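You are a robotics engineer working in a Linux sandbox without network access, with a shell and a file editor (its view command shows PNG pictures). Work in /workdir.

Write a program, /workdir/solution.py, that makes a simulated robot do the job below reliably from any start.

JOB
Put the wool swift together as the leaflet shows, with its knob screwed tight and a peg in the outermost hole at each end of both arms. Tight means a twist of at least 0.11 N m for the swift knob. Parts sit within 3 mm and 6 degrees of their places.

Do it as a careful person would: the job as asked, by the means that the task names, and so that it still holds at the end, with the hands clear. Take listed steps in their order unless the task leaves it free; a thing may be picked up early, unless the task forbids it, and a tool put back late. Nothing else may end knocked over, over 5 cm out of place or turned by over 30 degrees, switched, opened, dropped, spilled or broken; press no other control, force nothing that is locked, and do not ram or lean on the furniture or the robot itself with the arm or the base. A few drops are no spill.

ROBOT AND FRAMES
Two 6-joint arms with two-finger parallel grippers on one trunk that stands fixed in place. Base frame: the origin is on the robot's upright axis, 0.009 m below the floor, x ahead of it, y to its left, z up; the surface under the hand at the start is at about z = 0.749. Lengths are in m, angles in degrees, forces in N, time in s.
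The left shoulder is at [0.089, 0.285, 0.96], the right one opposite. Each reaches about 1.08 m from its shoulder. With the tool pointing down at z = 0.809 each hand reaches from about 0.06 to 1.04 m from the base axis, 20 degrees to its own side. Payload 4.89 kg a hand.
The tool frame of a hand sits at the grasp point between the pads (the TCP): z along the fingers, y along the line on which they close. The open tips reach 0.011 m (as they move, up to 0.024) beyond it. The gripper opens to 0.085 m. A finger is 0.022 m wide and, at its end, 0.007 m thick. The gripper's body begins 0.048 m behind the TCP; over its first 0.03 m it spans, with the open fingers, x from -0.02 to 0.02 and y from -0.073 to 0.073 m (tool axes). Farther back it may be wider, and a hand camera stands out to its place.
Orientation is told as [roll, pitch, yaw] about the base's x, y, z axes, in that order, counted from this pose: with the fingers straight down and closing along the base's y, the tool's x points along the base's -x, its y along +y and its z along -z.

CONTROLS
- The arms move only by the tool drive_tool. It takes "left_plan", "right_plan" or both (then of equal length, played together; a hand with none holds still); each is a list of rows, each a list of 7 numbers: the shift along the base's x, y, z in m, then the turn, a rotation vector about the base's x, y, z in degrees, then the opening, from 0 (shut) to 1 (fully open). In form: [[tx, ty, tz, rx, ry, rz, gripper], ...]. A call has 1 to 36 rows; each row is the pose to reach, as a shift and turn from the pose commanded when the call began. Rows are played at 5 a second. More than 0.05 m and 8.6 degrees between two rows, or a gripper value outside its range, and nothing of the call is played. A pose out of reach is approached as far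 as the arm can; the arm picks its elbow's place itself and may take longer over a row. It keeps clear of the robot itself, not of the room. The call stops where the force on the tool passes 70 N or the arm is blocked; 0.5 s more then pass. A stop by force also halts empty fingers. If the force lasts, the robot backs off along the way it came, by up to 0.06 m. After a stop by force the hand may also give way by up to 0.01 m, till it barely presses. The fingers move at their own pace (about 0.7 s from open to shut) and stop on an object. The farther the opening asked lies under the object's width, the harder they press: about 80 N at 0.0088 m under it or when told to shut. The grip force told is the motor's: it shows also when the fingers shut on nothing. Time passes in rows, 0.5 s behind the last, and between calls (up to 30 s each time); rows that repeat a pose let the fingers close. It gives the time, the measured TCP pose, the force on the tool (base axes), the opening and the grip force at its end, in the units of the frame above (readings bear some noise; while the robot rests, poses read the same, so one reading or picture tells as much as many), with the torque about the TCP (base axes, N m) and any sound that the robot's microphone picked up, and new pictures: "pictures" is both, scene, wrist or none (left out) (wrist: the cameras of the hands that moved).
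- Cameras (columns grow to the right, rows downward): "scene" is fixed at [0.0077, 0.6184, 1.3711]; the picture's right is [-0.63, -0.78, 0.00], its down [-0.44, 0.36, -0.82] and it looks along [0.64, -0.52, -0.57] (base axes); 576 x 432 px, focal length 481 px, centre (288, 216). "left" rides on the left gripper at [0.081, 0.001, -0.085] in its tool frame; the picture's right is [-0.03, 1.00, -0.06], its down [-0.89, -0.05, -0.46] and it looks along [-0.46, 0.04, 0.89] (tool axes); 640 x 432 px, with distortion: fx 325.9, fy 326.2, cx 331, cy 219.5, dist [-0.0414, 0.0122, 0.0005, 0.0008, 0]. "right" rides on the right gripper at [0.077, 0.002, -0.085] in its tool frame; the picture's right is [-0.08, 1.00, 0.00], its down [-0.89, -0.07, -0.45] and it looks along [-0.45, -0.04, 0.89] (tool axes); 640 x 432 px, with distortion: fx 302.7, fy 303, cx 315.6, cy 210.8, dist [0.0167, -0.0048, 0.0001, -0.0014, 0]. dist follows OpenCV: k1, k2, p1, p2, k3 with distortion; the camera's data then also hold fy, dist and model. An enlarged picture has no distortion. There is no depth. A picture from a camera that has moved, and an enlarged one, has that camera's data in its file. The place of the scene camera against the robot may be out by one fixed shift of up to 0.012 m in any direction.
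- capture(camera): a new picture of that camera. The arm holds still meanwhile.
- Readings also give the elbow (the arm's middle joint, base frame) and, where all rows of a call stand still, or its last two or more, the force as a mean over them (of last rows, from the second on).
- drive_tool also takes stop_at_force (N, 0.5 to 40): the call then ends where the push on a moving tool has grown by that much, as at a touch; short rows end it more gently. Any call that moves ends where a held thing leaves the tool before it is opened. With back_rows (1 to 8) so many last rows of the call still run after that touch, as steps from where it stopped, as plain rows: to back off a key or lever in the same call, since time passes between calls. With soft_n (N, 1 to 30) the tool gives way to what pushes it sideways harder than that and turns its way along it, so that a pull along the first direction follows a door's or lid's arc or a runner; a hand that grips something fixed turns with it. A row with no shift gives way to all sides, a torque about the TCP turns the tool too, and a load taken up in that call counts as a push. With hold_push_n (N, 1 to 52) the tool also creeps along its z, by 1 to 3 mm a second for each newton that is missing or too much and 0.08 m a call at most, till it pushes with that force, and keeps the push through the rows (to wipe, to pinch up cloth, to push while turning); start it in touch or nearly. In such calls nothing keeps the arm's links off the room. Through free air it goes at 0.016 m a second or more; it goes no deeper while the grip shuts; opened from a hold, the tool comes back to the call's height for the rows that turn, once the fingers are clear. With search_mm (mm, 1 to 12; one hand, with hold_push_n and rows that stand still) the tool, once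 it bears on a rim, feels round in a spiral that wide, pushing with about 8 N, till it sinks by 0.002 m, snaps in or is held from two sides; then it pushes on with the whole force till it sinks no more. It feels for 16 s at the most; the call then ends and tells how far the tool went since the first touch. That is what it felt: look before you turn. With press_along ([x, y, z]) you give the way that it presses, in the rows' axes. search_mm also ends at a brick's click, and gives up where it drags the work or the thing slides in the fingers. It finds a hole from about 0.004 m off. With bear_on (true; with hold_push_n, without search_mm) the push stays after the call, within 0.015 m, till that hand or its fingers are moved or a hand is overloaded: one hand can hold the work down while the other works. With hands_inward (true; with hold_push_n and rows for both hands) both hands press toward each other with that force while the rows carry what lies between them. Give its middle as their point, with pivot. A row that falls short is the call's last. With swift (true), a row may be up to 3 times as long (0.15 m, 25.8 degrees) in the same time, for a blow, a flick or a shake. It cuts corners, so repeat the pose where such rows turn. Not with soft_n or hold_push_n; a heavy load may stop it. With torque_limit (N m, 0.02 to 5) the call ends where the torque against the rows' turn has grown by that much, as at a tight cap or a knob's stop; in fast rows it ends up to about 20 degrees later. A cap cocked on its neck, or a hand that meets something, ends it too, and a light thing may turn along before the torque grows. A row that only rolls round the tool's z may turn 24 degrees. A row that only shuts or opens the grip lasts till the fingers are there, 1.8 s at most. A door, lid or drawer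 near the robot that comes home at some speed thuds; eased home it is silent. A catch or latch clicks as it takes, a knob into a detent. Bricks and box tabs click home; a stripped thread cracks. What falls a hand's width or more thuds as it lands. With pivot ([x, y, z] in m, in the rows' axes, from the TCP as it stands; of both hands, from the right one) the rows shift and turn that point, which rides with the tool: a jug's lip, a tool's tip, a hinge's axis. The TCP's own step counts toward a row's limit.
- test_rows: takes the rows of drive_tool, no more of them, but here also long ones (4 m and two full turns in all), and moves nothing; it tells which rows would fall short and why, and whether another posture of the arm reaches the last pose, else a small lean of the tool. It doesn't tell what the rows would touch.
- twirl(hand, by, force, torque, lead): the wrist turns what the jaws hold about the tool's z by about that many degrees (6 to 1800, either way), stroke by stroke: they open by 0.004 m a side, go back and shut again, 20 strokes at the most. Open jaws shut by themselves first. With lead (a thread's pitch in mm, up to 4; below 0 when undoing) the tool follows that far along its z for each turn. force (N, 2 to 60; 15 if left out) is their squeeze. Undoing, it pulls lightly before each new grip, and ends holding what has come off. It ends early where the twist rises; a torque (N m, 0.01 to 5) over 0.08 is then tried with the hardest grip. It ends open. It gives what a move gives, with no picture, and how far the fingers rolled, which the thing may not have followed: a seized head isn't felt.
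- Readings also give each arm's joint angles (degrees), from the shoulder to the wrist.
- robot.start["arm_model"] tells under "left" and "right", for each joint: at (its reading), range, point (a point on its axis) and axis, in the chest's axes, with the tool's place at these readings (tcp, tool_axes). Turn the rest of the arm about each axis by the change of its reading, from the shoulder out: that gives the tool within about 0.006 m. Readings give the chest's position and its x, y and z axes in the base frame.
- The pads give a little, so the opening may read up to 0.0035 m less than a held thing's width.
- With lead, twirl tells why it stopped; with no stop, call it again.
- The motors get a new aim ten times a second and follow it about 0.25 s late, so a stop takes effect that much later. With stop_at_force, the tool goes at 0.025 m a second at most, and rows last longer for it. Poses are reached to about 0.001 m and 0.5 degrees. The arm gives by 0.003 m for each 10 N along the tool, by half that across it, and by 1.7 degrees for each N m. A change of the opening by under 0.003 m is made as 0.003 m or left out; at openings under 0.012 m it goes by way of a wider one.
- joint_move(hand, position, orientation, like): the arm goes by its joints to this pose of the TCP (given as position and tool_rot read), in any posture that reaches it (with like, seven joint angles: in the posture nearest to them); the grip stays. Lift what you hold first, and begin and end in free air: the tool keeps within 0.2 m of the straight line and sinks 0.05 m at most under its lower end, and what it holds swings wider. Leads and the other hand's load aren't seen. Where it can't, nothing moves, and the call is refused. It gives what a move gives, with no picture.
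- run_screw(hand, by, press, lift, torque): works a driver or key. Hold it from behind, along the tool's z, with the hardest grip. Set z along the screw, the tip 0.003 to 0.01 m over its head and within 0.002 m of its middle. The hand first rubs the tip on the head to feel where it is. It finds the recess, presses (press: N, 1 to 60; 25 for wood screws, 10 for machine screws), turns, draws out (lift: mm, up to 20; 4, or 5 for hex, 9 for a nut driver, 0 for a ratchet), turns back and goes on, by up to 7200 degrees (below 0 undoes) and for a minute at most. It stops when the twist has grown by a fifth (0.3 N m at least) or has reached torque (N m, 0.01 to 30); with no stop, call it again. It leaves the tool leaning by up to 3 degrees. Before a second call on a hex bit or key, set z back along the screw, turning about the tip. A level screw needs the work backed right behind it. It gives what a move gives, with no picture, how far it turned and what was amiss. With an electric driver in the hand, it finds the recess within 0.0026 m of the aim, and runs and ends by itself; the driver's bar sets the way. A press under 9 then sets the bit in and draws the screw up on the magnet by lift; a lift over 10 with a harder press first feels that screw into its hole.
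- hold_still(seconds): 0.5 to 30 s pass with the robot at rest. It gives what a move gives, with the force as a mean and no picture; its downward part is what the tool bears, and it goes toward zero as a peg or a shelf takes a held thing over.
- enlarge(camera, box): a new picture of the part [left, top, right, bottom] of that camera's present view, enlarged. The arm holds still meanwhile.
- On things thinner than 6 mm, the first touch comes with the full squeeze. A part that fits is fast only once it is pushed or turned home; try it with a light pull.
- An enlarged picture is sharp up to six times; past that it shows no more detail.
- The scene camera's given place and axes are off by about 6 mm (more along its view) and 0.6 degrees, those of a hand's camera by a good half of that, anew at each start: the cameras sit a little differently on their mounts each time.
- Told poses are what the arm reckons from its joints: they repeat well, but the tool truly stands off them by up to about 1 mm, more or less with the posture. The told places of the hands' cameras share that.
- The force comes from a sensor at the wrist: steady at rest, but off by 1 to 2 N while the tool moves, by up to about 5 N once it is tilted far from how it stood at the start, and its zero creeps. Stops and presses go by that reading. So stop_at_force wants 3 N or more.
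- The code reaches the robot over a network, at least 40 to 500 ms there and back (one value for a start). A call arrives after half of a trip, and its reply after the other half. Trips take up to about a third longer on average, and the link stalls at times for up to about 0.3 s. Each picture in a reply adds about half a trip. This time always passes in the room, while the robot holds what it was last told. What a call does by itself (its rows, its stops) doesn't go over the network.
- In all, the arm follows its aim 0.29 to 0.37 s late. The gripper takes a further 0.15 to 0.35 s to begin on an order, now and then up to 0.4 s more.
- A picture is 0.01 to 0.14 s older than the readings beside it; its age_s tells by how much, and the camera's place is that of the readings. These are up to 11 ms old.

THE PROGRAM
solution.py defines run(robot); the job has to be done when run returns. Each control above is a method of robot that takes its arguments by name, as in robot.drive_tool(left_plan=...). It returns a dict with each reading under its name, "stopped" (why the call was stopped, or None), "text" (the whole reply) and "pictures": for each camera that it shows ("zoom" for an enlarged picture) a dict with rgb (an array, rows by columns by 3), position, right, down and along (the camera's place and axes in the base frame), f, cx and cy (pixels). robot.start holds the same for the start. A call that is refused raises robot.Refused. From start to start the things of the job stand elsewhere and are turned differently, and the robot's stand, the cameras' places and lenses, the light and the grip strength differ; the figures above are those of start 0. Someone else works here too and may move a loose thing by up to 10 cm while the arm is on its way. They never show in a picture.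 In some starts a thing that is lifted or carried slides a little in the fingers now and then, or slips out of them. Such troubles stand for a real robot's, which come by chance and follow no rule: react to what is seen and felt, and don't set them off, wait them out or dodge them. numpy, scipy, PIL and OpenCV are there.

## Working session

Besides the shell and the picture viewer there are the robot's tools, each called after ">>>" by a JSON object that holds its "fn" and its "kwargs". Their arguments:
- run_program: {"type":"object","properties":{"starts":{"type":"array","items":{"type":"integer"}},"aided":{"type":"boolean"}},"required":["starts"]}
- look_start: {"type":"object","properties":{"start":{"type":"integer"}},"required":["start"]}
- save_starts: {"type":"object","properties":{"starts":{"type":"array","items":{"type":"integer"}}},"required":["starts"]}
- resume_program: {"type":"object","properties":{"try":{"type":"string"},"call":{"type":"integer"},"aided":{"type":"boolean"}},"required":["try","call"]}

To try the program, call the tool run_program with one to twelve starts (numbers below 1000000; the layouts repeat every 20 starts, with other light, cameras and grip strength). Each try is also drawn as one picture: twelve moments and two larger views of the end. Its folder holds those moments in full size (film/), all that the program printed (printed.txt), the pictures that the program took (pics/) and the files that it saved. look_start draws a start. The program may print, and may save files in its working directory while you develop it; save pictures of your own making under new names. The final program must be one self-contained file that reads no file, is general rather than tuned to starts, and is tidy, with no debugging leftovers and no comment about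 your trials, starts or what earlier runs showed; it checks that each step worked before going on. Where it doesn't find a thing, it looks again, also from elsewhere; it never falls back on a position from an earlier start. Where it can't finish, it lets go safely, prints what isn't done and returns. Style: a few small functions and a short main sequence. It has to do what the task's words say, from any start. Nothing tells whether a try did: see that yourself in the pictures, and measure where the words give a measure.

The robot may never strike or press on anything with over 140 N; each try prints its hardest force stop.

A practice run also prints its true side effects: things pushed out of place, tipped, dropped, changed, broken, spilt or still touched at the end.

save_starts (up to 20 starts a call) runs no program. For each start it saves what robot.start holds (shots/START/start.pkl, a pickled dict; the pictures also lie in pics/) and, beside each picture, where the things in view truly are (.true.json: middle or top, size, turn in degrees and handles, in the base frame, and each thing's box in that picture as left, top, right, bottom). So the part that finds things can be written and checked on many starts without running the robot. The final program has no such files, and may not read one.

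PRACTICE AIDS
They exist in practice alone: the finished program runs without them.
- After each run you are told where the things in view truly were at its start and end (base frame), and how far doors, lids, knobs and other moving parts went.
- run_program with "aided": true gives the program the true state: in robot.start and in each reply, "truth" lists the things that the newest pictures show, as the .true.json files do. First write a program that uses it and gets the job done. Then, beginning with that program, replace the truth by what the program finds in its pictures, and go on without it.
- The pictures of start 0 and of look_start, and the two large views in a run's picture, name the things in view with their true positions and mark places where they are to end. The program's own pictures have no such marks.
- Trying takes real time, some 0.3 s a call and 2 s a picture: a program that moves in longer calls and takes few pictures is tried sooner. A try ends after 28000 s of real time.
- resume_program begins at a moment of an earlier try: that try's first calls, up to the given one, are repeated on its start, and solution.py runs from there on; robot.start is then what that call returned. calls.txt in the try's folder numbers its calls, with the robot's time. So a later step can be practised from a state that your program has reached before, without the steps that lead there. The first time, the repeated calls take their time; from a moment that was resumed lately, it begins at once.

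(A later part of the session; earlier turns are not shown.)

```bash
cd /workdir && cat src/a_head.py src/b_shapes.py src/c_fit.py
```

```text
"""Put the wool swift together: feet, spacer, washer, arms, washer, knob and four pegs.

The hand cameras map the table. Each part is measured by fitting its outline to close-ups, where
it lies and again in the fingers, and is then lowered under a force guard. Units: m, degrees, N.
"""
from contextlib import suppress
from dataclasses import dataclass, replace
from functools import partial
from itertools import product

import cv2
import numpy as np
from scipy import ndimage
from scipy.optimize import least_squares
from scipy.spatial import cKDTree
from scipy.spatial.transform import Rotation

MM = 0.001
UP = np.array([0.0, 0.0, 1.0])
FULL_OPENING = 0.085
FINGER_TIP = 0.024      # how far the tips reach beyond the TCP
FINGER_GAP = 0.008      # left between a thing and each opened finger
PITCH = 1.25 * MM       # of the spindle's thread
TIGHT = 0.25            # N m, well over the twist asked for

# The kit's proportions in mm; the cameras measure its actual scale. Length, width and height:
SIZES = {
    "spindle foot": (260, 44, 20), "cross foot": (260, 44, 20),
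    "lower arm": (420, 32, 16), "upper arm": (420, 32, 16), "arm end": (40, 32, 16),
    "spacer": (40, 40, 34), "washer": (32, 32, 5), "knob": (31, 31, 22), "peg": (16.5, 16.5, 95),
    "spindle": (8, 8, 72), "peg block": (200, 50, 23), "washer rest": (110, 44, 8),
}
BORE, TENON, PEG_CIRCLE, WASHER_POST = 4.45, 15, 190, 16
# Round things: their corners (radius, depth) from the top down, and the rims and walls that show.
PROFILES = {
    "spindle": ([(2.9, 0), (4, 1.2), (4, 10)], [0, 1], [1]),
    "spacer": ([(20, 0.9), (20, 33.5)], [0, 1], [0]),
    "washer": ([(16, 0.5), (16, 4.6)], [0, 1], []),
    "knob": ([(13.5, 0), (17, 3.2), (17, 16.2)], [0, 1, 2], []),
    "peg": ([(4, 0), (8.5, 5.1), (8.5, 11.4), (6.5, 16), (6.5, 85.5), (7.4, 88.8), (7.4, 95), (4, 95.01), (4, 109)],
            [0, 1, 6, 8], [1, 3, 5]),
}
FEET, ARMS = ("spindle foot", "cross foot"), ("lower arm", "upper arm")
BARS = FEET + ARMS
STACK = (*FEET, "spacer", "washer", *ARMS, "washer", "knob")


class Trouble(Exception):
    """A step did not work as it should."""


class Slip(Trouble):
    """A part has left the fingers."""


def wrap(angle, period=360):
    return (angle + period / 2) % period - period / 2


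def spin(vector):
    return Rotation.from_rotvec(vector, degrees=True).as_matrix()


def axes(roll, pitch, yaw):
    return Rotation.from_euler("xyz", [roll, pitch, yaw], degrees=True).as_matrix()


def heading(yaw):
    return spin(yaw * UP)[:, 0]


def bearing(vector):
    return np.degrees(np.arctan2(vector[1], vector[0]))


def span(vectors):
    """Level length."""
    return np.hypot(vectors[..., 0], vectors[..., 1])


def box_points(low, high, pitch=6 * MM):
    sides = [np.linspace(a, b, int(np.ceil((b - a) / pitch)) + 1) for a, b in zip(low, high)]
    return np.stack(np.meshgrid(*sides), -1).reshape(-1, 3)


# ---------------------------------------------------------------- shapes

@dataclass(eq=False)
class Thing:
    """A thing with the middle of its top face, its axes and its scale."""
    kind: str
    pos: np.ndarray
    rot: np.ndarray
    scale: float = 1.0

    @property
    def mm(self):
        return self.scale * MM

    @property
    def size(self):
        return np.array(SIZES[self.kind]) * self.mm

    @property
    def yaw(self):
        return bearing(self.rot[:, 0])

    @property
    def base(self):
        """The middle of its lower end."""
        return self.placed(-(self.size[2] + TENON * self.mm * (self.kind == "peg")) * UP)

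    def placed(self, points):
        return self.pos + points @ self.rot.T

    def local(self, points):
        return (points - self.pos) @ self.rot

    def turned(self, angle):
        return replace(self, rot=spin(angle * UP) @ self.rot)

    def raised(self, height):
        return replace(self, pos=self.pos + height * UP)

    def standing_at(self, z):
        return self.raised(z - self.base[2])

    def upright(self):
        return replace(self, rot=spin(self.yaw * UP))

    def beside(self, kind, x=0, z=0):
        """Another thing of the kit, so many mm along and above this one."""
        return replace(self, kind=kind, pos=self.placed(np.array([x, 0, z]) * self.mm))

    def moved_with(self, before, after):
        """The thing as it rides along with another one."""
        return replace(self, pos=after.placed(before.local(self.pos)), rot=after.rot @ before.rot.T @ self.rot)

    def changed(self, by):
        """The thing shifted (mm) and turned (degrees) in its own axes and scaled (%) by seven numbers."""
        return Thing(self.kind, self.placed(by[:3] * MM), self.rot @ spin(by[3:6]), self.scale + by[6] / 100)

    def distance(self, points):
        """How far the points are from the thing, seen from above."""
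        offsets = abs(self.upright().local(points))
        if self.kind in PROFILES:
            return span(offsets) - self.size[0] / 2
        return span(np.maximum(offsets - self.size / 2, 0))

    def bulk(self):
        """Points that fill the thing."""
        points = box_points(self.size * (-0.5, -0.5, -1), self.size * (0.5, 0.5, 0))
        return self.placed(points[span(points) < self.size[0] / 2 + 3 * MM])


def line(a, b, count):
    """An edge as short strokes, each a pair of points."""
    steps = (np.arange(count)[:, None, None] + np.array([[0.5], [0.51]])) / count
    return np.array(a) + steps * np.subtract(b, a)


def ring(radius, z, count=48, lobes=0.0):
    angle = (np.arange(count)[:, None] + np.array([0, 0.01])) * 2 * np.pi / count
    radius = radius * (1 - lobes * np.sin(4 * angle) ** 2)
    return np.stack([radius * np.cos(angle), radius * np.sin(angle), np.full_like(angle, z)], -1)


def round_shape(kind, eye):
    """The edges of a round thing as seen from the eye, and a test for being inside it."""
    corners, rims, walls = PROFILES[kind]
    radii, depths = np.transpose(corners)
    lobes = 0.095 * (kind == "knob")
    edges = [ring(radii[rim], -depths[rim], lobes=lobes) for rim in rims]
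    if kind in ("spacer", "washer"):
        edges.append(ring(BORE + (1.15 if kind == "washer" else 0.85), 0, 24))
    for wall, side in product(walls, (-1, 1)):
        graze = np.degrees(np.arccos(min(1, radii[wall] / span(eye))))
        flank = radii[wall] * heading(bearing(eye) + side * graze)
        count = int(4 * np.sqrt(depths[wall + 1] - depths[wall]))
        edges.append(line(flank - depths[wall] * UP, flank - depths[wall + 1] * UP, count))
    return np.concatenate(edges), lambda p: span(p) < np.interp(-p[..., 2], depths, radii * (1 - lobes), 0, 0)


def bar_shape(kind, _eye):
    """The edges of the notched middle of a bar, and a test for being inside it."""
    _, width, height = SIZES[kind]
    half, end = width / 2, 90
    notched, plain = (0, -height) if kind in ("spindle foot", "lower arm") else (-height, 0)
    edges = [] if kind == "spindle foot" else [ring(BORE, max(plain, -height / 2), 40)]
    for y in (-half, half):
        edges += [line((-end, y, plain), (end, y, plain), 48),
                  line((-end, y, notched), (-half, y, notched), 20),
                  line((half, y, notched), (end, y, notched), 20),
                  line((-half, y, -height / 2), (half, y, -height / 2), 12),
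                  line((y, -half, notched), (y, half, notched), 16)]

    def inside(p):
        notch = (abs(p[..., 0]) < half) & (abs(p[..., 2] - notched) < height / 2)
        return (abs(p[..., 1]) < half) & (abs(p[..., 2] + height / 2) < height / 2) & ~notch
    return np.concatenate(edges), inside


def end_shape(kind, _eye):
    """The edges round an arm's outermost hole."""
    end, half, _ = np.divide(SIZES[kind], 2)
    edges = [ring(BORE, 0), line((end, -half, 0), (end, half, 0), 16)]
    edges += [line((-end, y, 0), (end, y, 0), 16) for y in (-half, half)]
    return np.concatenate(edges), lambda p: p[..., 2] < 0

# ---------------------------------------------------------------- measuring in close-ups

class View:
    """A picture without distortion; mount is the camera's error, shared by all of its pictures."""

    def __init__(self, picture, mount):
        self.picture, self.mount = picture, mount
        self.focal = np.array([picture["f"], picture.get("fy", picture["f"])])
        self.centre = np.array([picture["cx"], picture["cy"]])
        self.rgb = picture["rgb"]
        if "dist" in picture:
            lens = np.vstack([np.column_stack([np.diag(self.focal), self.centre]), UP])
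            self.rgb = cv2.undistort(self.rgb, lens, np.array(picture["dist"], float))
        self.smooth = cv2.GaussianBlur(self.rgb.astype(np.float32), (0, 0), 1.0)

    def pose(self):
        told = np.column_stack([self.picture[name] for name in ("right", "down", "along")])
        return self.picture["position"] + told @ self.mount[:3] * MM, told @ spin(self.mount[3:])

    @property
    def eye(self):
        return self.pose()[0]

    def project(self, points):
        eye, rot = self.pose()
        seen = (points - eye) @ rot
        return self.centre + self.focal * seen[..., :2] / np.maximum(seen[..., 2:], MM)

    def shows(self, pixels, margin=4):
        return np.all((pixels > margin) & (pixels < np.array(self.rgb.shape[1::-1]) - margin), -1)

    def pixels_per_mm(self, point):
        return self.focal[0] * MM / np.linalg.norm(point - self.eye)

    def edge_field(self):
        """Thin edges, as vectors at twice the angle of their normals, so that polarity drops out."""
        gx, gy = (cv2.Sobel(self.smooth, -1, *order) / 8 for order in ((1, 0), (0, 1)))
        field = np.dstack([(gx * gx - gy * gy).sum(2), 2 * (gx * gy).sum(2)])
        field = cv2.GaussianBlur(field, (0, 0), 1.0)
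        strength = np.sqrt(np.linalg.norm(field, axis=2))
        floor = 5 * np.median(strength) + 1
        return field / (cv2.dilate(strength, np.ones((7, 7))) ** 2 + floor ** 2)[..., None], floor


def sample(image, pixels):
    flat = pixels.reshape(len(pixels), -1, 2).astype(np.float32)
    values = cv2.remap(image, flat, None, cv2.INTER_LINEAR, borderMode=cv2.BORDER_REPLICATE)
    return values.reshape(*pixels.shape[:-1], -1)


def outline(thing, view):
    """Pixels and normals of the thing's visible edges, and how the pixels follow its seven numbers."""
    shape = bar_shape if thing.kind in BARS else round_shape if thing.kind in PROFILES else end_shape
    eye = thing.local(view.eye) / thing.mm
    strokes, inside = shape(thing.kind, eye)
    rays = strokes[:, 0] + np.geomspace(0.002, 0.5, 20)[:, None, None] * (eye - strokes[:, 0])
    drawn, *nudged = (view.project(other.placed(strokes * other.mm))
                      for other in (thing, *map(thing.changed, 0.01 * np.eye(7))))
    keep = ~inside(rays).any(0) & view.shows(drawn[:, 0])
    along = (drawn[:, 1] - drawn[:, 0])[keep]
    normals = along[:, ::-1] * (1, -1) / (np.linalg.norm(along, axis=1, keepdims=True) + 1e-12)
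    return drawn[keep, 0], normals, np.stack(nudged - drawn, -1)[keep, 0] * 100


def search(thing, views, fields, spread):
    """Rough fit: a shrinking swarm of guesses, scored on less and less blurred edges."""
    random = np.random.default_rng(0)
    outlines = [outline(thing, view) for view in views]
    best = np.zeros((1, 7))
    for share in (1, 0.3, 0.15, 0.08, 0.04):
        guesses = best[random.integers(len(best), size=4000)] + random.normal(size=(4000, 7)) * spread * share
        guesses[:len(best)] = best
        score = -0.004 * ((guesses / np.maximum(spread, 1e-6)) ** 2).sum(1)
        for view, field, (pixels, normals, slopes) in zip(views, fields, outlines):
            if len(pixels):
                blur = max(2.0, 0.15 * share * max(spread[:3].max(), 4) * view.pixels_per_mm(thing.pos))
                doubled = np.column_stack([normals[:, 0] ** 2 - normals[:, 1] ** 2, 2 * normals.prod(1)])
                shifted = pixels + np.tensordot(guesses, slopes, (1, 2))
                found = sample(cv2.GaussianBlur(field, (0, 0), blur), shifted)
                score += (found * doubled).sum(2).mean(1) * blur / 1.5 / len(views)
        best = guesses[np.argsort(-score)[:int(10 + 60 * share)]]
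    return best[0]


def nearest_edges(view, pixels, normals, reach, floor):
    """How far along each normal the nearest clear edge lies, in pixels, and how clear it is."""
    steps = np.arange(-int(reach) - 2, int(reach) + 3)
    along = np.arange(-3, 4, 1.5)[:, None] * (normals[:, ::-1] * (1, -1))[:, None, None]
    strips = sample(view.smooth, pixels[:, None, None] + steps[:, None, None] * normals[:, None, None] + along)
    slope = np.linalg.norm(np.gradient(strips.mean(2), axis=1), axis=2)
    before, here, after = slope[:, :-2], slope[:, 1:-1], slope[:, 2:]
    clear = (here >= before) * (here > after) * here ** 2 / (here ** 2 + floor ** 2)
    best = np.argmax(clear * here ** 0.3 * np.exp(-(steps[1:-1] / reach) ** 2), 1)
    before, here, after, clear = (a[np.arange(len(best)), best] for a in (before, here, after, clear))
    return steps[1:-1][best] + np.clip((after - before) / (4 * here - 2 * before - 2 * after + 1e-6), -1, 1), clear


def fit(thing, views, shift=(0, 0, 0), turn=(0, 0, 0), scale=0):
    """Fit the thing's outline to the views, given how far off it may be (mm, degrees, %).

    Returns the fitted thing and the share of its outline that lies on edges in the worst view.
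    """
    spread = np.array([*shift, *turn, scale], float)
    fields, floors = zip(*(view.edge_field() for view in views))
    change = search(thing, views, fields, spread)
    thing, change = thing.changed(change), change / np.maximum(spread, 1e-9)
    for reach_mm in (1.2, 0.9, 0.7, 0.5, 0.5):
        matrix, vector, support = np.eye(7), -change, []
        for view, floor in zip(views, floors):
            pixels, normals, slopes = outline(thing, view)
            if len(pixels) < 20:
                return thing, 0.0
            reach = max(2.5, reach_mm * view.pixels_per_mm(thing.pos))
            gaps, clear = nearest_edges(view, pixels, normals, reach, floor / 2)
            weights = clear / (1 + (2.5 * gaps / reach) ** 2) ** 2
            rows = np.einsum("nk,nkp->np", normals, slopes) * spread
            matrix = matrix + rows.T * weights @ rows / reach ** 2
            vector = vector + rows.T * weights @ gaps / reach ** 2
            support.append(np.mean((clear > 0.4) & (abs(gaps) < 0.6 * reach)))
        step = np.linalg.solve(matrix, vector)
        thing, change = thing.changed(step * spread), change + step
    return thing, min(support)


def measure(thing, views, **spread):
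    """The thing fitted to the views, which have to show it."""
    fitted, support = fit(thing, views, **spread)
    if support < 0.3:
        raise Trouble(f"the {thing.kind} was not seen where it should be")
    return fitted
```

```bash
cd /workdir && cat src/d_map.py src/e_hand.py
```

```text
# ---------------------------------------------------------------- the table from above

CELL = 2 * MM
GRID = np.dstack(np.meshgrid(np.arange(0.28, 1.12, CELL), np.arange(-0.84, 0.84, CELL), 0.0, indexing="ij"))


def table_colours(view, z, step=1):
    """The view laid on the level z, as log colours less the table's own, and a weight for each cell."""
    points = GRID[::step, ::step] + z * UP
    pixels, rays = view.project(points), points - view.eye
    seen = view.shows(pixels, 10)
    colours = np.log(sample(view.rgb, pixels) + np.float32(8))
    green = seen & (colours[..., 1] > colours[..., 0] + 0.05)
    if green.sum() < 0.1 * seen.sum() + 1:
        return colours * 0, seen * 0.0
    return colours - np.median(colours[green], 0), seen * (rays[..., 2] / np.linalg.norm(rays, axis=2)) ** 12


def blend(layers, weights):
    return np.einsum("vij...,vij->ij...", layers, weights / (np.sum(weights, 0) + 1e-9))


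def table_outline(red, seen):
    green = ndimage.binary_opening(seen & (red < 0.1), iterations=2)
    labels = ndimage.label(green)[0]
    cells = np.argwhere(labels == np.argmax(np.bincount(labels[green], minlength=2)))
    return cv2.fillConvexPoly(np.zeros(red.shape), cv2.convexHull(cells[:, ::-1]), 1) > 0


def parts_level(views):
    """The level at which the views of the things on the table agree best."""
    def disagreement(z):
        colours, weights = map(np.array, zip(*(table_colours(view, z, 3) for view in views)))
        reds, weights = colours[..., 0] - colours[..., 1], (weights > 0.01) * 1.0
        red = blend(reds, weights)
        table = ndimage.binary_erosion(table_outline(red, weights.any(0)), iterations=4)
        return blend(abs(reds - red), weights)[table].mean()
    return min(np.arange(0.72, 0.80, 0.004), key=disagreement)


def template(kind):
    """How a thing shows from above: weighted groups of points (mm) in the map's layers."""
    half, side, _ = np.divide(SIZES[kind], 2)

    def grid(xs, ys):
        return np.array([(x, y, 0) for x in xs for y in ys])

    def circles(*shares):
        return np.concatenate([ring(share * half, 0, 16)[:, 0] for share in shares])
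    if kind == "washer":
        return [("white", circles(0.55, 0.8), 1), ("white", circles(0.06, 1.25), -1)]
    if kind in ("spacer", "knob"):
        layer = "brown" if kind == "spacer" else "black"
        return [(layer, circles(0.45, 0.75), 1), (layer, circles(1.45), -1)]
    along, across = np.linspace(-0.95, 0.95, 14) * half, np.array([-0.6, 0, 0.6]) * side
    body = [("wood", grid(along, across), 1), ("wood", grid(along, (-side - 6, side + 6)), -0.7),
            ("wood", grid((4 - half, half - 4), across), 0.3), ("wood", grid((-4 - half, half + 4), across), -0.3)]
    return body + [("white", grid(along, across), -0.3)] * (kind == "peg block")


def on_map(layer, places, points, yaw):
    """The layer's values at points that are turned by the yaw and laid round each of the places."""
    cells = ((places - GRID[0, 0]) / CELL)[:, None, 1::-1] + (points @ spin(yaw * UP).T / CELL)[:, 1::-1]
    return sample(layer, cells)[..., 0]


def outside(things, places, margin):
    """Those of the places that lie neither under nor over one of the things."""
    for thing in things:
        places = places[thing.distance(places) > margin]
    return places


class TableMap:
    """A mosaic of the table top at the height z, in which things are found by colour and outline."""

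    def __init__(self, views, z):
        colours, weights = map(np.array, zip(*(table_colours(view, z + 0.015) for view in views)))
        red, green, blue = np.moveaxis(blend(colours, weights), 2, 0)
        warmth = red - green
        table = table_outline(warmth, weights.any(0))
        layers = {"white": blue - np.maximum(warmth, 0.3), "wood": np.clip((warmth - 0.13) / 0.15 + 9 * ~table, 0, 1),
                  "brown": warmth - green / 2, "black": np.minimum(warmth, 0.7 - warmth) - green}
        self.z = z
        self.layers = {name: ndimage.gaussian_filter(layer, 0.7) for name, layer in layers.items()}
        self.inland = ndimage.distance_transform_edt(ndimage.binary_erosion(table)) * CELL
        smooth = ndimage.gaussian_filter(colours, (0, 1, 1, 0))
        edges = np.linalg.norm(np.hypot(*np.gradient(smooth, axis=(1, 2))), axis=3) > 0.05
        agreed = blend(ndimage.maximum_filter(edges, (1, 9, 9)), (weights > 0) * 1.0) > 0.7
        self.busy = GRID[::2, ::2][((agreed | (warmth > 0.25)) & (self.inland > 0.02))[::2, ::2]]

    def clutter(self, things):
        """Points on walls round whatever else stands on the table, such as the leaflet."""
        mask = np.zeros(GRID[::2, ::2].shape[:2], bool)
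        mask[tuple(np.rint((outside(things, self.busy, 0.03) - GRID[0, 0]) / CELL / 2).astype(int).T[:2])] = True
        mask = ndimage.binary_opening(ndimage.binary_closing(mask, iterations=2), np.ones((8, 8)))
        rim = GRID[::2, ::2][mask & ~ndimage.binary_erosion(mask)]
        return (rim[:, None] + np.arange(self.z, self.z + 0.15, 0.015)[:, None] * UP).reshape(-1, 3)

    def find(self, kind, places, scales):
        """The best match for this kind of thing near one of the places, standing on the table."""
        groups, (length, width, height) = template(kind), SIZES[kind]

        def match(yaw, scale):
            scores = sum(weight * on_map(self.layers[layer], places, points * scale * MM, yaw).mean(1)
                         for layer, points, weight in groups)
            return scores.max(), np.argmax(scores), yaw, scale
        trials = product(range(0, 180, 4 if length > width else 180), scales[:1])
        for reach, turn in ((0.15 * length * MM, 1.0), (0.004, 0.3), (0, 0)):
            self.score, index, yaw, scale = max(match(*trial) for trial in trials)
            thing = Thing(kind, places[index], spin(yaw * UP), scale)
            places = thing.placed(box_points((-reach, -0.004, 0), (reach, 0.004, 0), CELL))
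            trials = product(yaw + turn * np.arange(-3, 4), scales)
        return thing.raised(self.z + height * thing.mm)


# ---------------------------------------------------------------- hands

LENS = np.array([-0.08, 0.0, 0.085])    # roughly, in the tool's axes, whose z is taken to point up


class Hand:
    """An arm with its gripper and camera, and the thing that it holds."""

    def __init__(self, robot, side):
        self.robot, self.side = robot, side
        self.shoulder = np.add(robot.start["arm_model"][side]["point"][0], robot.start["chest position"])
        self.sign = np.sign(self.shoulder[1])
        self.mount, self.opening, self.shut, self.held = np.zeros(6), FULL_OPENING, False, None
        self.read(robot.start)
        self.first_tool, self.first_view = self.tool, View(robot.start["pictures"][side], self.mount)

    def read(self, reply):
        pos, rot, self.width, self.force, self.torque = (np.array(reply[f"{self.side}_{name}"]) for name in (
            "position", "tool_rot", "width", "ft_force", "wrist_torque"))
        tool = Thing("tool", pos, axes(*rot))
        self.held, self.tool = self.held and self.held.moved_with(self.tool, tool), tool

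    def spare_reach(self, places):
        """How much farther out than these places the tool could go, pointing down."""
        wrist_height = places[..., 2] + 0.242 - self.shoulder[2]
        return np.hypot(np.sqrt(0.817 ** 2 - wrist_height ** 2) + 0.1, 0.133) - 0.006 - span(places - self.shoulder)

    def easy_yaw(self, pos):
        """The tool's yaw at this place with the wrist in the middle of its range."""
        out = pos - self.shoulder
        return bearing(out) + self.sign * np.degrees(np.arcsin(0.133 / span(out)))

    def coordinates(self, tool):
        roll, pitch, yaw = Rotation.from_matrix(tool.rot).as_euler("xyz", degrees=True)
        middle = self.easy_yaw(tool.pos)
        return np.array([*tool.pos, roll, pitch, middle + np.clip(wrap(yaw - middle), -174, 174)])

    def drive(self, rows, **options):
        """Play rows of shifts and turns, and tell whether they were stopped."""
        plan = [[*map(float, row), 0 if self.shut else float(self.opening / FULL_OPENING)] for row in rows]
        reply = self.robot.drive_tool(**{f"{self.side}_plan": plan}, **options)
        self.read(reply)
        if self.held and self.width < 0.7 * self.held.size[1]:
            lost, self.held = self.held, None
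            raise Slip(f"the {lost.kind} slipped out of the fingers")
        return bool(reply["stopped"])

    def way_to(self, tool, step):
        """The straight way to a pose, bent inwards where it would lead out of reach."""
        start, end = self.coordinates(self.tool), self.coordinates(tool)
        count = int(max(np.linalg.norm((end - start)[:3]) / step, np.linalg.norm((end - start)[3:]) / 7.5)) + 1
        way = np.linspace(start, end, count + 1)[[*range(count + 1), count]]
        out = (way[1:, :3] - self.shoulder) * (1, 1, 0)
        way[1:, :3] += out * (np.minimum(self.spare_reach(way[1:, :3]), 0) / span(out))[:, None]
        return way

    def sweep(self, tool):
        """Points that the gripper and its load pass on the way to a pose."""
        points = box_points((-0.1, -0.05, 0), (0.01, 0.05, 0), 0.02)
        if self.held:
            points = np.vstack([points, self.tool.local(self.held.bulk())])
        return np.array([row[:3] + points @ axes(*row[3:]).T for row in self.way_to(tool, 0.02)])

    def go(self, tool, step=0.04, **options):
        way = self.way_to(tool, step)
        per_call = 36 if np.ptp(way[:, 5]) < 160 else 20
        for first in range(0, len(way) - 1, per_call):
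            leg = way[first:first + per_call + 1]
            turns = Rotation.from_euler("xyz", leg[:, 3:], degrees=True)
            rows = np.hstack([leg[:, :3] - leg[0, :3], (turns * turns[0].inv()).as_rotvec(degrees=True)])
            if self.drive(rows[1:], **options):
                if "stop_at_force" not in options:
                    raise Trouble(f"the {self.side} hand was blocked")
                return True
        return False

    def feel_to(self, tool, force=5, step=0.003):
        """Move slowly to a pose, and tell whether something was touched on the way."""
        return self.go(tool, step, stop_at_force=force)

    def swing(self, angle, about, step, **options):
        """Turn about an upright axis through a point."""
        angles = np.linspace(0, angle, int(abs(angle) / step) + 2)[1:]
        pivot = ((about - self.tool.pos) * (1, 1, 0)).tolist()
        return self.drive(np.outer(angles, np.eye(6)[5]), pivot=pivot, **options)

    def aim(self, point):
        """Bring the lower end of the held thing down to just above a point.

        The arm makes no very small moves, so each sideways correction rides on a step down.
        """
        for height, share in ((0.008, 1), (0.005, 0.7), (0.002, 0.5)):
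            shift = (point + height * UP - self.held.base) * (share, share, 1)
            self.feel_to(replace(self.tool, pos=self.tool.pos + shift))

    def shut_on(self, thing):
        """Grip a thing. The pads square it up between them, but leave its pitch as it is."""
        self.shut = True
        self.drive(np.zeros((4, 6)))
        if abs(self.width - thing.size[1]) > 4.5 * MM:
            raise Trouble(f"the fingers did not close on the {thing.kind}")
        pitch = Rotation.from_matrix(self.tool.rot.T @ thing.rot).as_rotvec(degrees=True) * (0, 1, 0)
        place = self.tool.placed(self.tool.local(thing.pos) * (1, 0, 1))
        self.held = replace(thing, pos=place, rot=self.tool.rot @ spin(pitch))

    def release(self):
        self.shut, self.held = False, None
        self.drive(np.zeros((4, 6)))

    def bringing(self, goal):
        """The tool's pose that brings the held thing to the goal."""
        return self.tool.moved_with(self.held, goal)

    def rise(self, z):
        if self.tool.pos[2] < z - 0.003:
            self.go(self.tool.raised(z - self.tool.pos[2]), 0.025)

    def park(self):
        home = Thing("tool", np.array([0.42, 0.6 * self.sign, 1.08]), np.eye(3))
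        if np.linalg.norm(home.pos - self.tool.pos) > 0.02:
            self.rise(1.03)
            self.go(home)

    def look(self, thing):
        """A close-up of a thing."""
        depth, radius = {"spindle": (0, 15), "peg": (50, 35)}.get(thing.kind, (8, 50 if thing.kind in BARS else 35))
        point = self.first_tool.placed(self.tool.local(thing.placed(-depth * MM * UP)))
        middle = np.array(self.first_view.rgb.shape[1::-1]) / 2
        half = middle * np.clip(radius * self.first_view.pixels_per_mm(point) / middle[1], 1 / 6, 1)
        centre = np.clip(self.first_view.project(point), half, 2 * middle - half)
        box = [int(value) for value in (*(centre - half), *(centre + half))]
        return View(self.robot.enlarge(camera=self.side, box=box)["pictures"]["zoom"], self.mount)

    def overview(self):
        """The camera's whole picture, down to where the fingers begin."""
        view = View(self.robot.capture(camera=self.side)["pictures"][self.side], self.mount)
        tips = self.tool.placed(np.array([(-0.012, y, -0.015) for y in (-0.05, 0.05)]))
        view.rgb = view.rgb[:int(view.project(tips)[:, 1].min())]
        return view


def grip_pose(thing):
    """The tool as it holds a thing across its y axis. Bars are held beside their middle."""
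    if thing.kind == "peg":
        height = -12 * MM
    else:
        height = FINGER_TIP - thing.size[2] + {"washer": -1, "spacer": 12, "knob": 4.5}.get(thing.kind, 3.5) * MM
    return Thing("tool", thing.placed(np.array([43 * thing.mm * (thing.kind in BARS), 0, height])), thing.rot)


def gripper_bulk(thing):
    """Points that fill the opened gripper round a thing, with the camera and its line of sight."""
    half, tool = thing.size[1] / 2 + FINGER_GAP, grip_pose(thing)
    boxes = [((-0.011, -half - 0.008, -FINGER_TIP), (0.011, half + 0.008, 0.014)),
             ((-0.015, -half - 0.026, 0.02), (0.015, half + 0.026, 0.048)),
             ((-0.02, -0.07, 0.055), (0.02, 0.07, 0.08)), ((-0.11, -0.03, 0.068), (-0.06, 0.03, 0.09))]
    points = tool.placed(np.concatenate([box_points(low, high, 0.011) for low, high in boxes]))
    return np.concatenate([points, np.linspace(thing.pos, tool.placed(LENS), 12)])


def viewpoint(point, rot, distance, side):
    """A tool pose from which the camera sees a point past the fingers, from that far above it."""
    return Thing("tool", point + rot @ (np.array([-0.3, side, 1]) * distance - LENS), rot)


def calibrate(hand, end):
    """Find how the camera sits on the hand from looks at an arm's end, and return that end."""
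    views, pixels, values = [], [], np.zeros(9)

    def misses(trial):
        hand.mount[:] = trial[:6]
        hole = end.pos + trial[6:] * MM
        gaps = [(view.project(hole) - pixel) / view.pixels_per_mm(hole) for view, pixel in zip(views, pixels)]
        return np.concatenate([np.ravel(gaps) / 0.12, trial / (4, 4, 4, 0.4, 0.4, 0.4, 8, 8, 8)])
    for roll, yaw, distance, side in ((0, 0, 0.42, 0), (0, 0, 0.27, 0.6), (-25, 0, 0.29, 0), (0, 85, 0.24, 0),
                                      (0, 0, 0.23, 0), (0, -85, 0.24, 0), (25, 0, 0.29, 0), (0, 0, 0.27, -0.6)):
        guess = replace(end, pos=end.pos + values[6:] * MM)
        hand.go(viewpoint(guess.pos, axes(roll, 0, yaw), distance, side))
        views.append(hand.look(guess))
        pixels.append(views[-1].project(measure(guess, views[-1:], shift=(6, 6, 0), turn=(0, 0, 1), scale=2).pos))
        values = least_squares(misses, values).x
    if abs(misses(values)[:-9]).max() > 10:
        hand.mount[:] = 0
        raise Trouble("the looks at an arm's end did not agree")
    return measure(guess, views, shift=(1, 1, 1), turn=(0, 0, 1), scale=2)
```

```bash
cd /workdir && cat src/f_bench.py src/g_handling.py
```

```text
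# ---------------------------------------------------------------- what lies where

class Bench:
    """The hands, the table, the things on it, and the parts that are already in the swift."""

    def __init__(self, robot):
        self.hands = [Hand(robot, "left"), Hand(robot, "right")]
        self.swift, self.loose, self.tight = [], [], False
        self.level = self.scale = self.map = self.clutter = self.room = self.taken_from = None

    @property
    def spindle(self):
        return self.swift[0].beside("spindle", z=SIZES["spindle"][2])

    def lying(self, *kinds):
        return [thing for thing in self.loose if thing.kind in kinds]

    def forget(self, thing):
        self.loose = [other for other in self.loose if other is not thing]

    def shift_swift(self, before, after):
        self.swift = [part.moved_with(before, after) for part in self.swift]

    def find(self, kind, others):
        places = outside(self.swift + others, self.map.busy, 0.008)
        reach = np.max([hand.spare_reach(places + self.level * UP) for hand in self.hands], 0)
        if not np.any(reach > -0.05):
            raise Trouble(f"no {kind} was seen")
        thing = self.map.find(kind, places[reach > -0.05], [self.scale] if self.scale else np.arange(0.88, 1.14, 0.015))
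        return thing.beside(kind, z=WASHER_POST * (kind == "washer"))


def overviews(hands, aside):
    """Pictures of the whole table."""
    views = []
    for hand in hands:
        hand.park()
    for hand in hands:
        for x, y, pitch in ((0.46, 0.45, 6), (0.46, 0.15, 6), (0.62, 0.15, 0),
                            (0.76, 0.15, -14), (0.76, 0.45, -14), (0.62, 0.45, 0)):
            hand.go(Thing("tool", np.array([x, y * hand.sign + aside, 1.14]), axes(0, pitch, 0)))
            views.append(hand.overview())
        hand.park()
    return views


def take_bearings(bench, views):
    """Calibrate both cameras, which also gives the table's height and the kit's scale."""
    bench.level = parts_level(views) - 0.01
    bench.map = TableMap(views, bench.level)
    arm = bench.find("upper arm", [])
    ends = [end for each in (arm, bench.find("upper arm", [arm])) for end in arm_ends(each)]
    seen = []
    for hand in bench.hands:
        seen.append(calibrate(hand, min(ends, key=lambda end: abs(hand.spare_reach(end.pos) - 0.3))))
        hand.park()
    bench.level, bench.scale = np.mean([(end.base[2], end.scale) for end in seen], 0)


def survey(bench, aside=0.0):
    """Map the table and find the parts that are not yet in the swift."""
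    views = overviews(bench.hands, aside)
    if not bench.scale:
        take_bearings(bench, views)
    bench.map, bench.loose = TableMap(views, bench.level), bench.lying("washer rest")
    if len(bench.swift) == 1:
        bench.swift.clear()
    wanted = (*STACK[len(bench.swift):], "peg block")
    for kind in sorted(wanted, key=(*ARMS, *FEET, "peg block", "washer", "spacer", "knob").index):
        bench.loose.append(bench.find(kind, bench.lying(*wanted)))
    if wanted.count("washer") == 2:
        one, other = (washer.pos for washer in bench.lying("washer"))
        rest = Thing("washer rest", (one + other) / 2, spin(bearing(one - other) * UP), bench.scale)
        bench.loose = bench.lying(*wanted) + [rest.standing_at(bench.level)]
    bench.loose += [bench.lying("peg block")[0].beside("peg", x, SIZES["peg"][2]) for x in (-75, -25, 25, 75)]
    bench.clutter = bench.map.clutter(bench.swift + bench.loose)
    bench.room = np.minimum(cKDTree(bench.clutter[:, :2]).query(GRID[..., :2], distance_upper_bound=0.3)[0], 0.3)


def arm_ends(arm):
    return [arm.turned(angle).beside("arm end", PEG_CIRCLE) for angle in (0, 180)]


# ---------------------------------------------------------------- planning

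def ways_round(thing):
    """The turns of a thing that make no difference to it and suit the fingers."""
    step = 180 if thing.kind in BARS else 45 if thing.kind == "knob" else 15
    return map(thing.turned, (30, 150, 210, 330) if thing.kind == "peg" else range(0, 360, step))


def strain(hand, tool):
    """How awkward a pose is for the arm and its wrist."""
    spare, wrist = hand.spare_reach(tool.pos + 0.03 * UP), abs(wrap(tool.yaw - hand.easy_yaw(tool.pos)))
    return max(0, 2 - 200 * spare) ** 2 + max(0, wrist - 155) - spare + wrist / 300


def plan_grip(bench, part, seat=None):
    """The hand, and the ways round, in which a part is best taken and put on its seat."""
    others = [thing.bulk() for thing in bench.swift + bench.loose if thing is not part]
    obstacles = cKDTree(np.concatenate([bench.clutter, *others]))

    def cost(hand, way):
        gaps = obstacles.query(gripper_bulk(way), distance_upper_bound=0.02)[0]
        return np.sum(np.clip(1 - gaps / 0.02, 0, 1) ** 3) + strain(hand, grip_pose(way))
    plans = [(hand, *(min(ways_round(pose), key=partial(cost, hand)) for pose in (part, seat or part)))
             for hand in bench.hands]
    return min(plans, key=lambda plan: sum(cost(plan[0], way) for way in plan[1:]))


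def seats(foot):
    """The place of each part of the stack, given the spindle foot."""
    tops = np.cumsum([SIZES[kind][2] * (kind not in (*FEET, "upper arm")) for kind in STACK])
    turns = {"cross foot": 90, "lower arm": 45, "upper arm": 135}
    return [foot.beside(kind, z=top).turned(turns.get(kind, 0)) for kind, top in zip(STACK, tops)]


def margins(bar):
    """The things that must not lie under or beside this bar of the swift, with the extra room that they need."""
    if bar.kind in ARMS:
        wanted = {"upper arm": 0.005, "washer": 0.035, "knob": 0.035, "peg": 0.018}
    else:
        wanted = dict.fromkeys((*STACK[2:], "washer rest", "peg block"), 0) | {"cross foot": 0.008, "knob": 0.01}
    return {kind: margin for kind, margin in wanted.items() if kind != bar.kind and bar.kind in BARS}


def lack(room):
    """A cost that rises steeply as the room to spare runs out. Moving a part costs about 1."""
    return np.exp(2 - room / 0.006)


def crowding(room, places, bar):
    """For each place, the lack of room round the bar if it lay there."""
    axis = np.linspace(-0.5, 0.5, 25)[:, None] * (bar.size[0] - bar.size[1] / 2, 0, 0)
    return lack(on_map(room, places, axis, bar.yaw).min(1) - bar.size[1] / 2)


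def best_pose(bench, part, hands, cost):
    """The pose of a part on the table that costs least, of those in reach of the hands."""
    places = np.vstack([part.pos, GRID[::4, ::4][bench.map.inland[::4, ::4] > 0.03] + part.pos[2] * UP])
    spare = np.min([hand.spare_reach(places + 0.15 * UP) for hand in hands], 0)
    places, spare, turns = places[spare > 0], spare[spare > 0], np.arange(-90, 90, 5)
    way = span(places - part.pos) + abs(turns[:, None]) / 500
    costs = [cost(places, part.turned(turn)) for turn in turns] + lack(spare - 0.03) + way + (way > 0)
    turn, place = np.unravel_index(np.argmin(costs), costs.shape)
    bench.cost = costs.min()
    return replace(part.turned(turns[turn]), pos=places[place])


def choose_site(bench, foot):
    """A pose for the spindle foot with room for the swift, its holes in reach and few parts in the way."""
    rooms = {thing: thing.distance(GRID) for thing in bench.loose}
    hand = max(bench.hands, key=lambda each: each.spare_reach(bench.lying("peg block")[0].pos))

    def costs(places, pose):
        yield crowding(np.min([rooms[peg] for peg in bench.lying("peg")], 0) - 0.09, places, pose.beside("knob"))
        for bar in seats(pose):
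            for thing in bench.lying(*margins(bar)):
                cost = crowding(rooms[thing] - margins(bar)[thing.kind], places, bar)
                yield np.minimum(cost, 1) if thing.kind in (*BARS, "spacer", "knob") else cost
            if bar.kind in FEET:
                yield crowding(np.minimum(bench.room, bench.map.inland + 0.015), places, bar)
            if bar.kind in ARMS:
                yield crowding(bench.room - 0.01, places, bar)
                yield from (lack(hand.spare_reach(places + end.raised(0.11).pos - pose.pos)) for end in arm_ends(bar))
    return best_pose(bench, foot, bench.hands, lambda places, pose: sum(costs(places, pose)))


def in_the_way(bench, seat):
    return [thing for thing in bench.lying(*margins(seat)) if thing.kind in STACK
            and crowding(thing.distance(GRID) - margins(seat)[thing.kind], seat.pos[None], seat)[0] > 1.5]


def free_place(bench, part, hand, site):
    """The nearest pose for a part that is clear of all things and of the swift that is to stand on the site."""
    rooms = [thing.distance(GRID) - 0.01 for thing in bench.loose + bench.swift if thing is not part]
    rooms += [thing.distance(GRID) - 0.06 for thing in bench.lying("peg")]
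    rooms += [bar.distance(GRID) - margins(bar)[part.kind] for bar in seats(site) if part.kind in margins(bar)]
    room = np.min([bench.room - 0.05, bench.map.inland + 0.005, *rooms], 0)
    return best_pose(bench, part, [hand], lambda places, pose: crowding(room, places, pose))


# ---------------------------------------------------------------- handling parts

# Shifts (mm) along and across the fingers and turns (degrees) to try where a part catches.
WIGGLES = [(0, 0, 0), (0.5, 0, 0.7), (-0.5, 0, -0.7), (0, 0.5, 1.4), (0, -0.5, -1.4),
           (1.1, 0, 0), (-1.1, 0, 0), (0, 1.1, 0), (0, -1.1, 0)]


def travel(bench, hand, pose, ray=UP):
    """Move to where a ray from a pose is high enough to pass over the kit, and if need be over the leaflet."""
    for other in bench.hands:
        if other is not hand:
            other.park()
    hang = hand.tool.pos[2] - hand.held.base[2] if hand.held else FINGER_TIP
    for top in (max(thing.pos[2] for thing in bench.loose + bench.swift), bench.level + 0.25):
        goal = replace(pose, pos=pose.pos + ray * (top + hang + 0.02 - pose.pos[2]))
        if on_map(bench.room, np.zeros((1, 3)), hand.sweep(goal)[:, ::3].reshape(-1, 3), 0).min() > 0.02:
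            break
    hand.rise(goal.pos[2])
    hand.go(goal)


def descend(hand, pose):
    if hand.feel_to(pose, step=0.005):
        raise Trouble(f"the {hand.side} hand met something on its way down")


def side_views(bench, hand, thing, yaw):
    """Two close-ups of a thing, which together also tell its height."""
    views = []
    for side in (-0.3, 0.3):
        near, far = (viewpoint(thing.pos, spin(yaw * UP), distance, side) for distance in (0, 1))
        travel(bench, hand, near, far.pos - near.pos)
        views.append(hand.look(thing))
    return views


def look_alikes(kind):
    return next(kinds for kinds in (FEET, ARMS, [kind]) if kind in kinds)


def identify(bench, thing, seat=None):
    """Measure a thing that the map shows, and tell it from its twin. None if it is not there."""
    hand, way, _ = plan_grip(bench, thing, seat)
    views = side_views(bench, hand, thing, way.yaw)
    guesses = [replace(thing, kind=kind) for kind in look_alikes(thing.kind)]
    guesses += [thing.standing_at(bench.level)] * (thing.kind == "washer")
    spread = (8 if thing.kind == "peg" else 5, 4, 1), (0, 0, 1.5 if thing.kind in BARS else 15 * (thing.kind == "knob"))
    part, support = max((fit(guess, views, *spread) for guess in guesses), key=lambda found: found[1])
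    bench.forget(thing)
    if support < 0.35:
        return None
    for twin in bench.lying(part.kind):
        twin.kind = thing.kind
    bench.loose.append(part)
    return part


def locate(bench, kind, seat=None):
    """The loose part of this kind that lies nearest to the swift."""
    def rank(thing):
        return thing.kind != kind, min((other.distance(thing.pos) for other in bench.swift), default=0)
    for thing in sorted(bench.lying(*look_alikes(kind)), key=rank):
        part = identify(bench, thing, seat)
        if part and part.kind == kind:
            return part
    raise Trouble(f"no {kind} was seen")


def grip(bench, hand, part):
    """Come down on a part, make sure that it is still there, and shut the fingers on it."""
    tool = grip_pose(part)
    hand.opening = part.size[1] + 2 * FINGER_GAP
    travel(bench, hand, tool)
    descend(hand, tool.raised(part.pos[2] + FINGER_TIP + 0.012 - tool.pos[2]))
    part = measure(part, [hand.look(part)], shift=(2, 2, 0), turn=(0, 0, part.kind in BARS))
    descend(hand, grip_pose(part))
    hand.shut_on(part)


def fetch(bench, part, seat):
    """Take a loose part. Returns the hand that holds it, and the seat turned to suit that hand."""
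    hand, way, seat = plan_grip(bench, part, seat)
    grip(bench, hand, way)
    bench.forget(part)
    bench.taken_from = hand.held
    return hand, seat


def check_hold(hand, *views):
    """Measure how the part sits in the fingers. It counts as having slid only if that fits clearly better."""
    part, views = hand.held, [hand.look(hand.held), *views]
    firm, support = fit(part, views, (2, 0.5, 1), (0.5, 1.5 * (part.kind not in BARS), 0.3))
    slid, rival = fit(part, views, (7, 0.5, 6), (0.5, 7, 0.3))
    hand.held = (part, firm, slid)[np.argmax([0.3, support, rival - 0.12])]


def poise(hand, entry, x, y, turn):
    """Bring the held part to just above the pose in which it enters its place."""
    entry = entry.changed(np.array([x, y, 0, 0, 0, turn, 0]))
    descend(hand, hand.bringing(entry.raised(0.003)))
    hand.aim(entry.base)


def lower(hand, z):
    """Lower the held part till it rests, and tell whether its lower end got down to the height z."""
    gap, before = hand.held.base[2] - z, np.inf
    with suppress(Slip):
        while 2.5 * MM < gap < before - 2 * MM:
            hand.feel_to(hand.tool.raised(-gap - 5 * MM))
            gap, before = hand.held.base[2] - z, gap
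    return gap < 5 * MM or not hand.held


def put(bench, hand, seat, z):
    """Lower the held part on to its seat, over or into something that begins at the height z."""
    travel(bench, hand, hand.bringing(seat))
    entry = seat.standing_at(z)
    for wiggle in WIGGLES:
        descend(hand, hand.bringing(entry.raised(0.015)))
        check_hold(hand)
        poise(hand, entry, *wiggle)
        if lower(hand, seat.base[2]):
            return
        hand.rise(hand.bringing(entry).pos[2] + 0.015)
    raise Trouble(f"the {seat.kind} did not go down to its place")


def set_down(bench, hand, place):
    """Put the held part on the table, or back on its rest."""
    put(bench, hand, place, place.base[2] + (TENON * place.mm if place.kind == "peg" else 0.003))
    hand.release()
    bench.loose.append(place)


def clear_way(bench, seat, site):
    """Set aside the parts that lie where a bar of the swift has to go."""
    for thing in in_the_way(bench, seat):
        part = identify(bench, thing)
        if not part:
            raise Trouble(f"the {thing.kind} is no longer where it was")
        set_down(bench, *fetch(bench, part, free_place(bench, part, plan_grip(bench, part)[0], site)))


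def let_go(bench):
    """Put back what a hand still holds, or failing that lay it down where it is, and open the fingers."""
    for hand in bench.hands:
        if hand.held:
            with suppress(Trouble):
                set_down(bench, hand, bench.taken_from)
        if hand.held:
            lower(hand, bench.level)
        hand.release()
```

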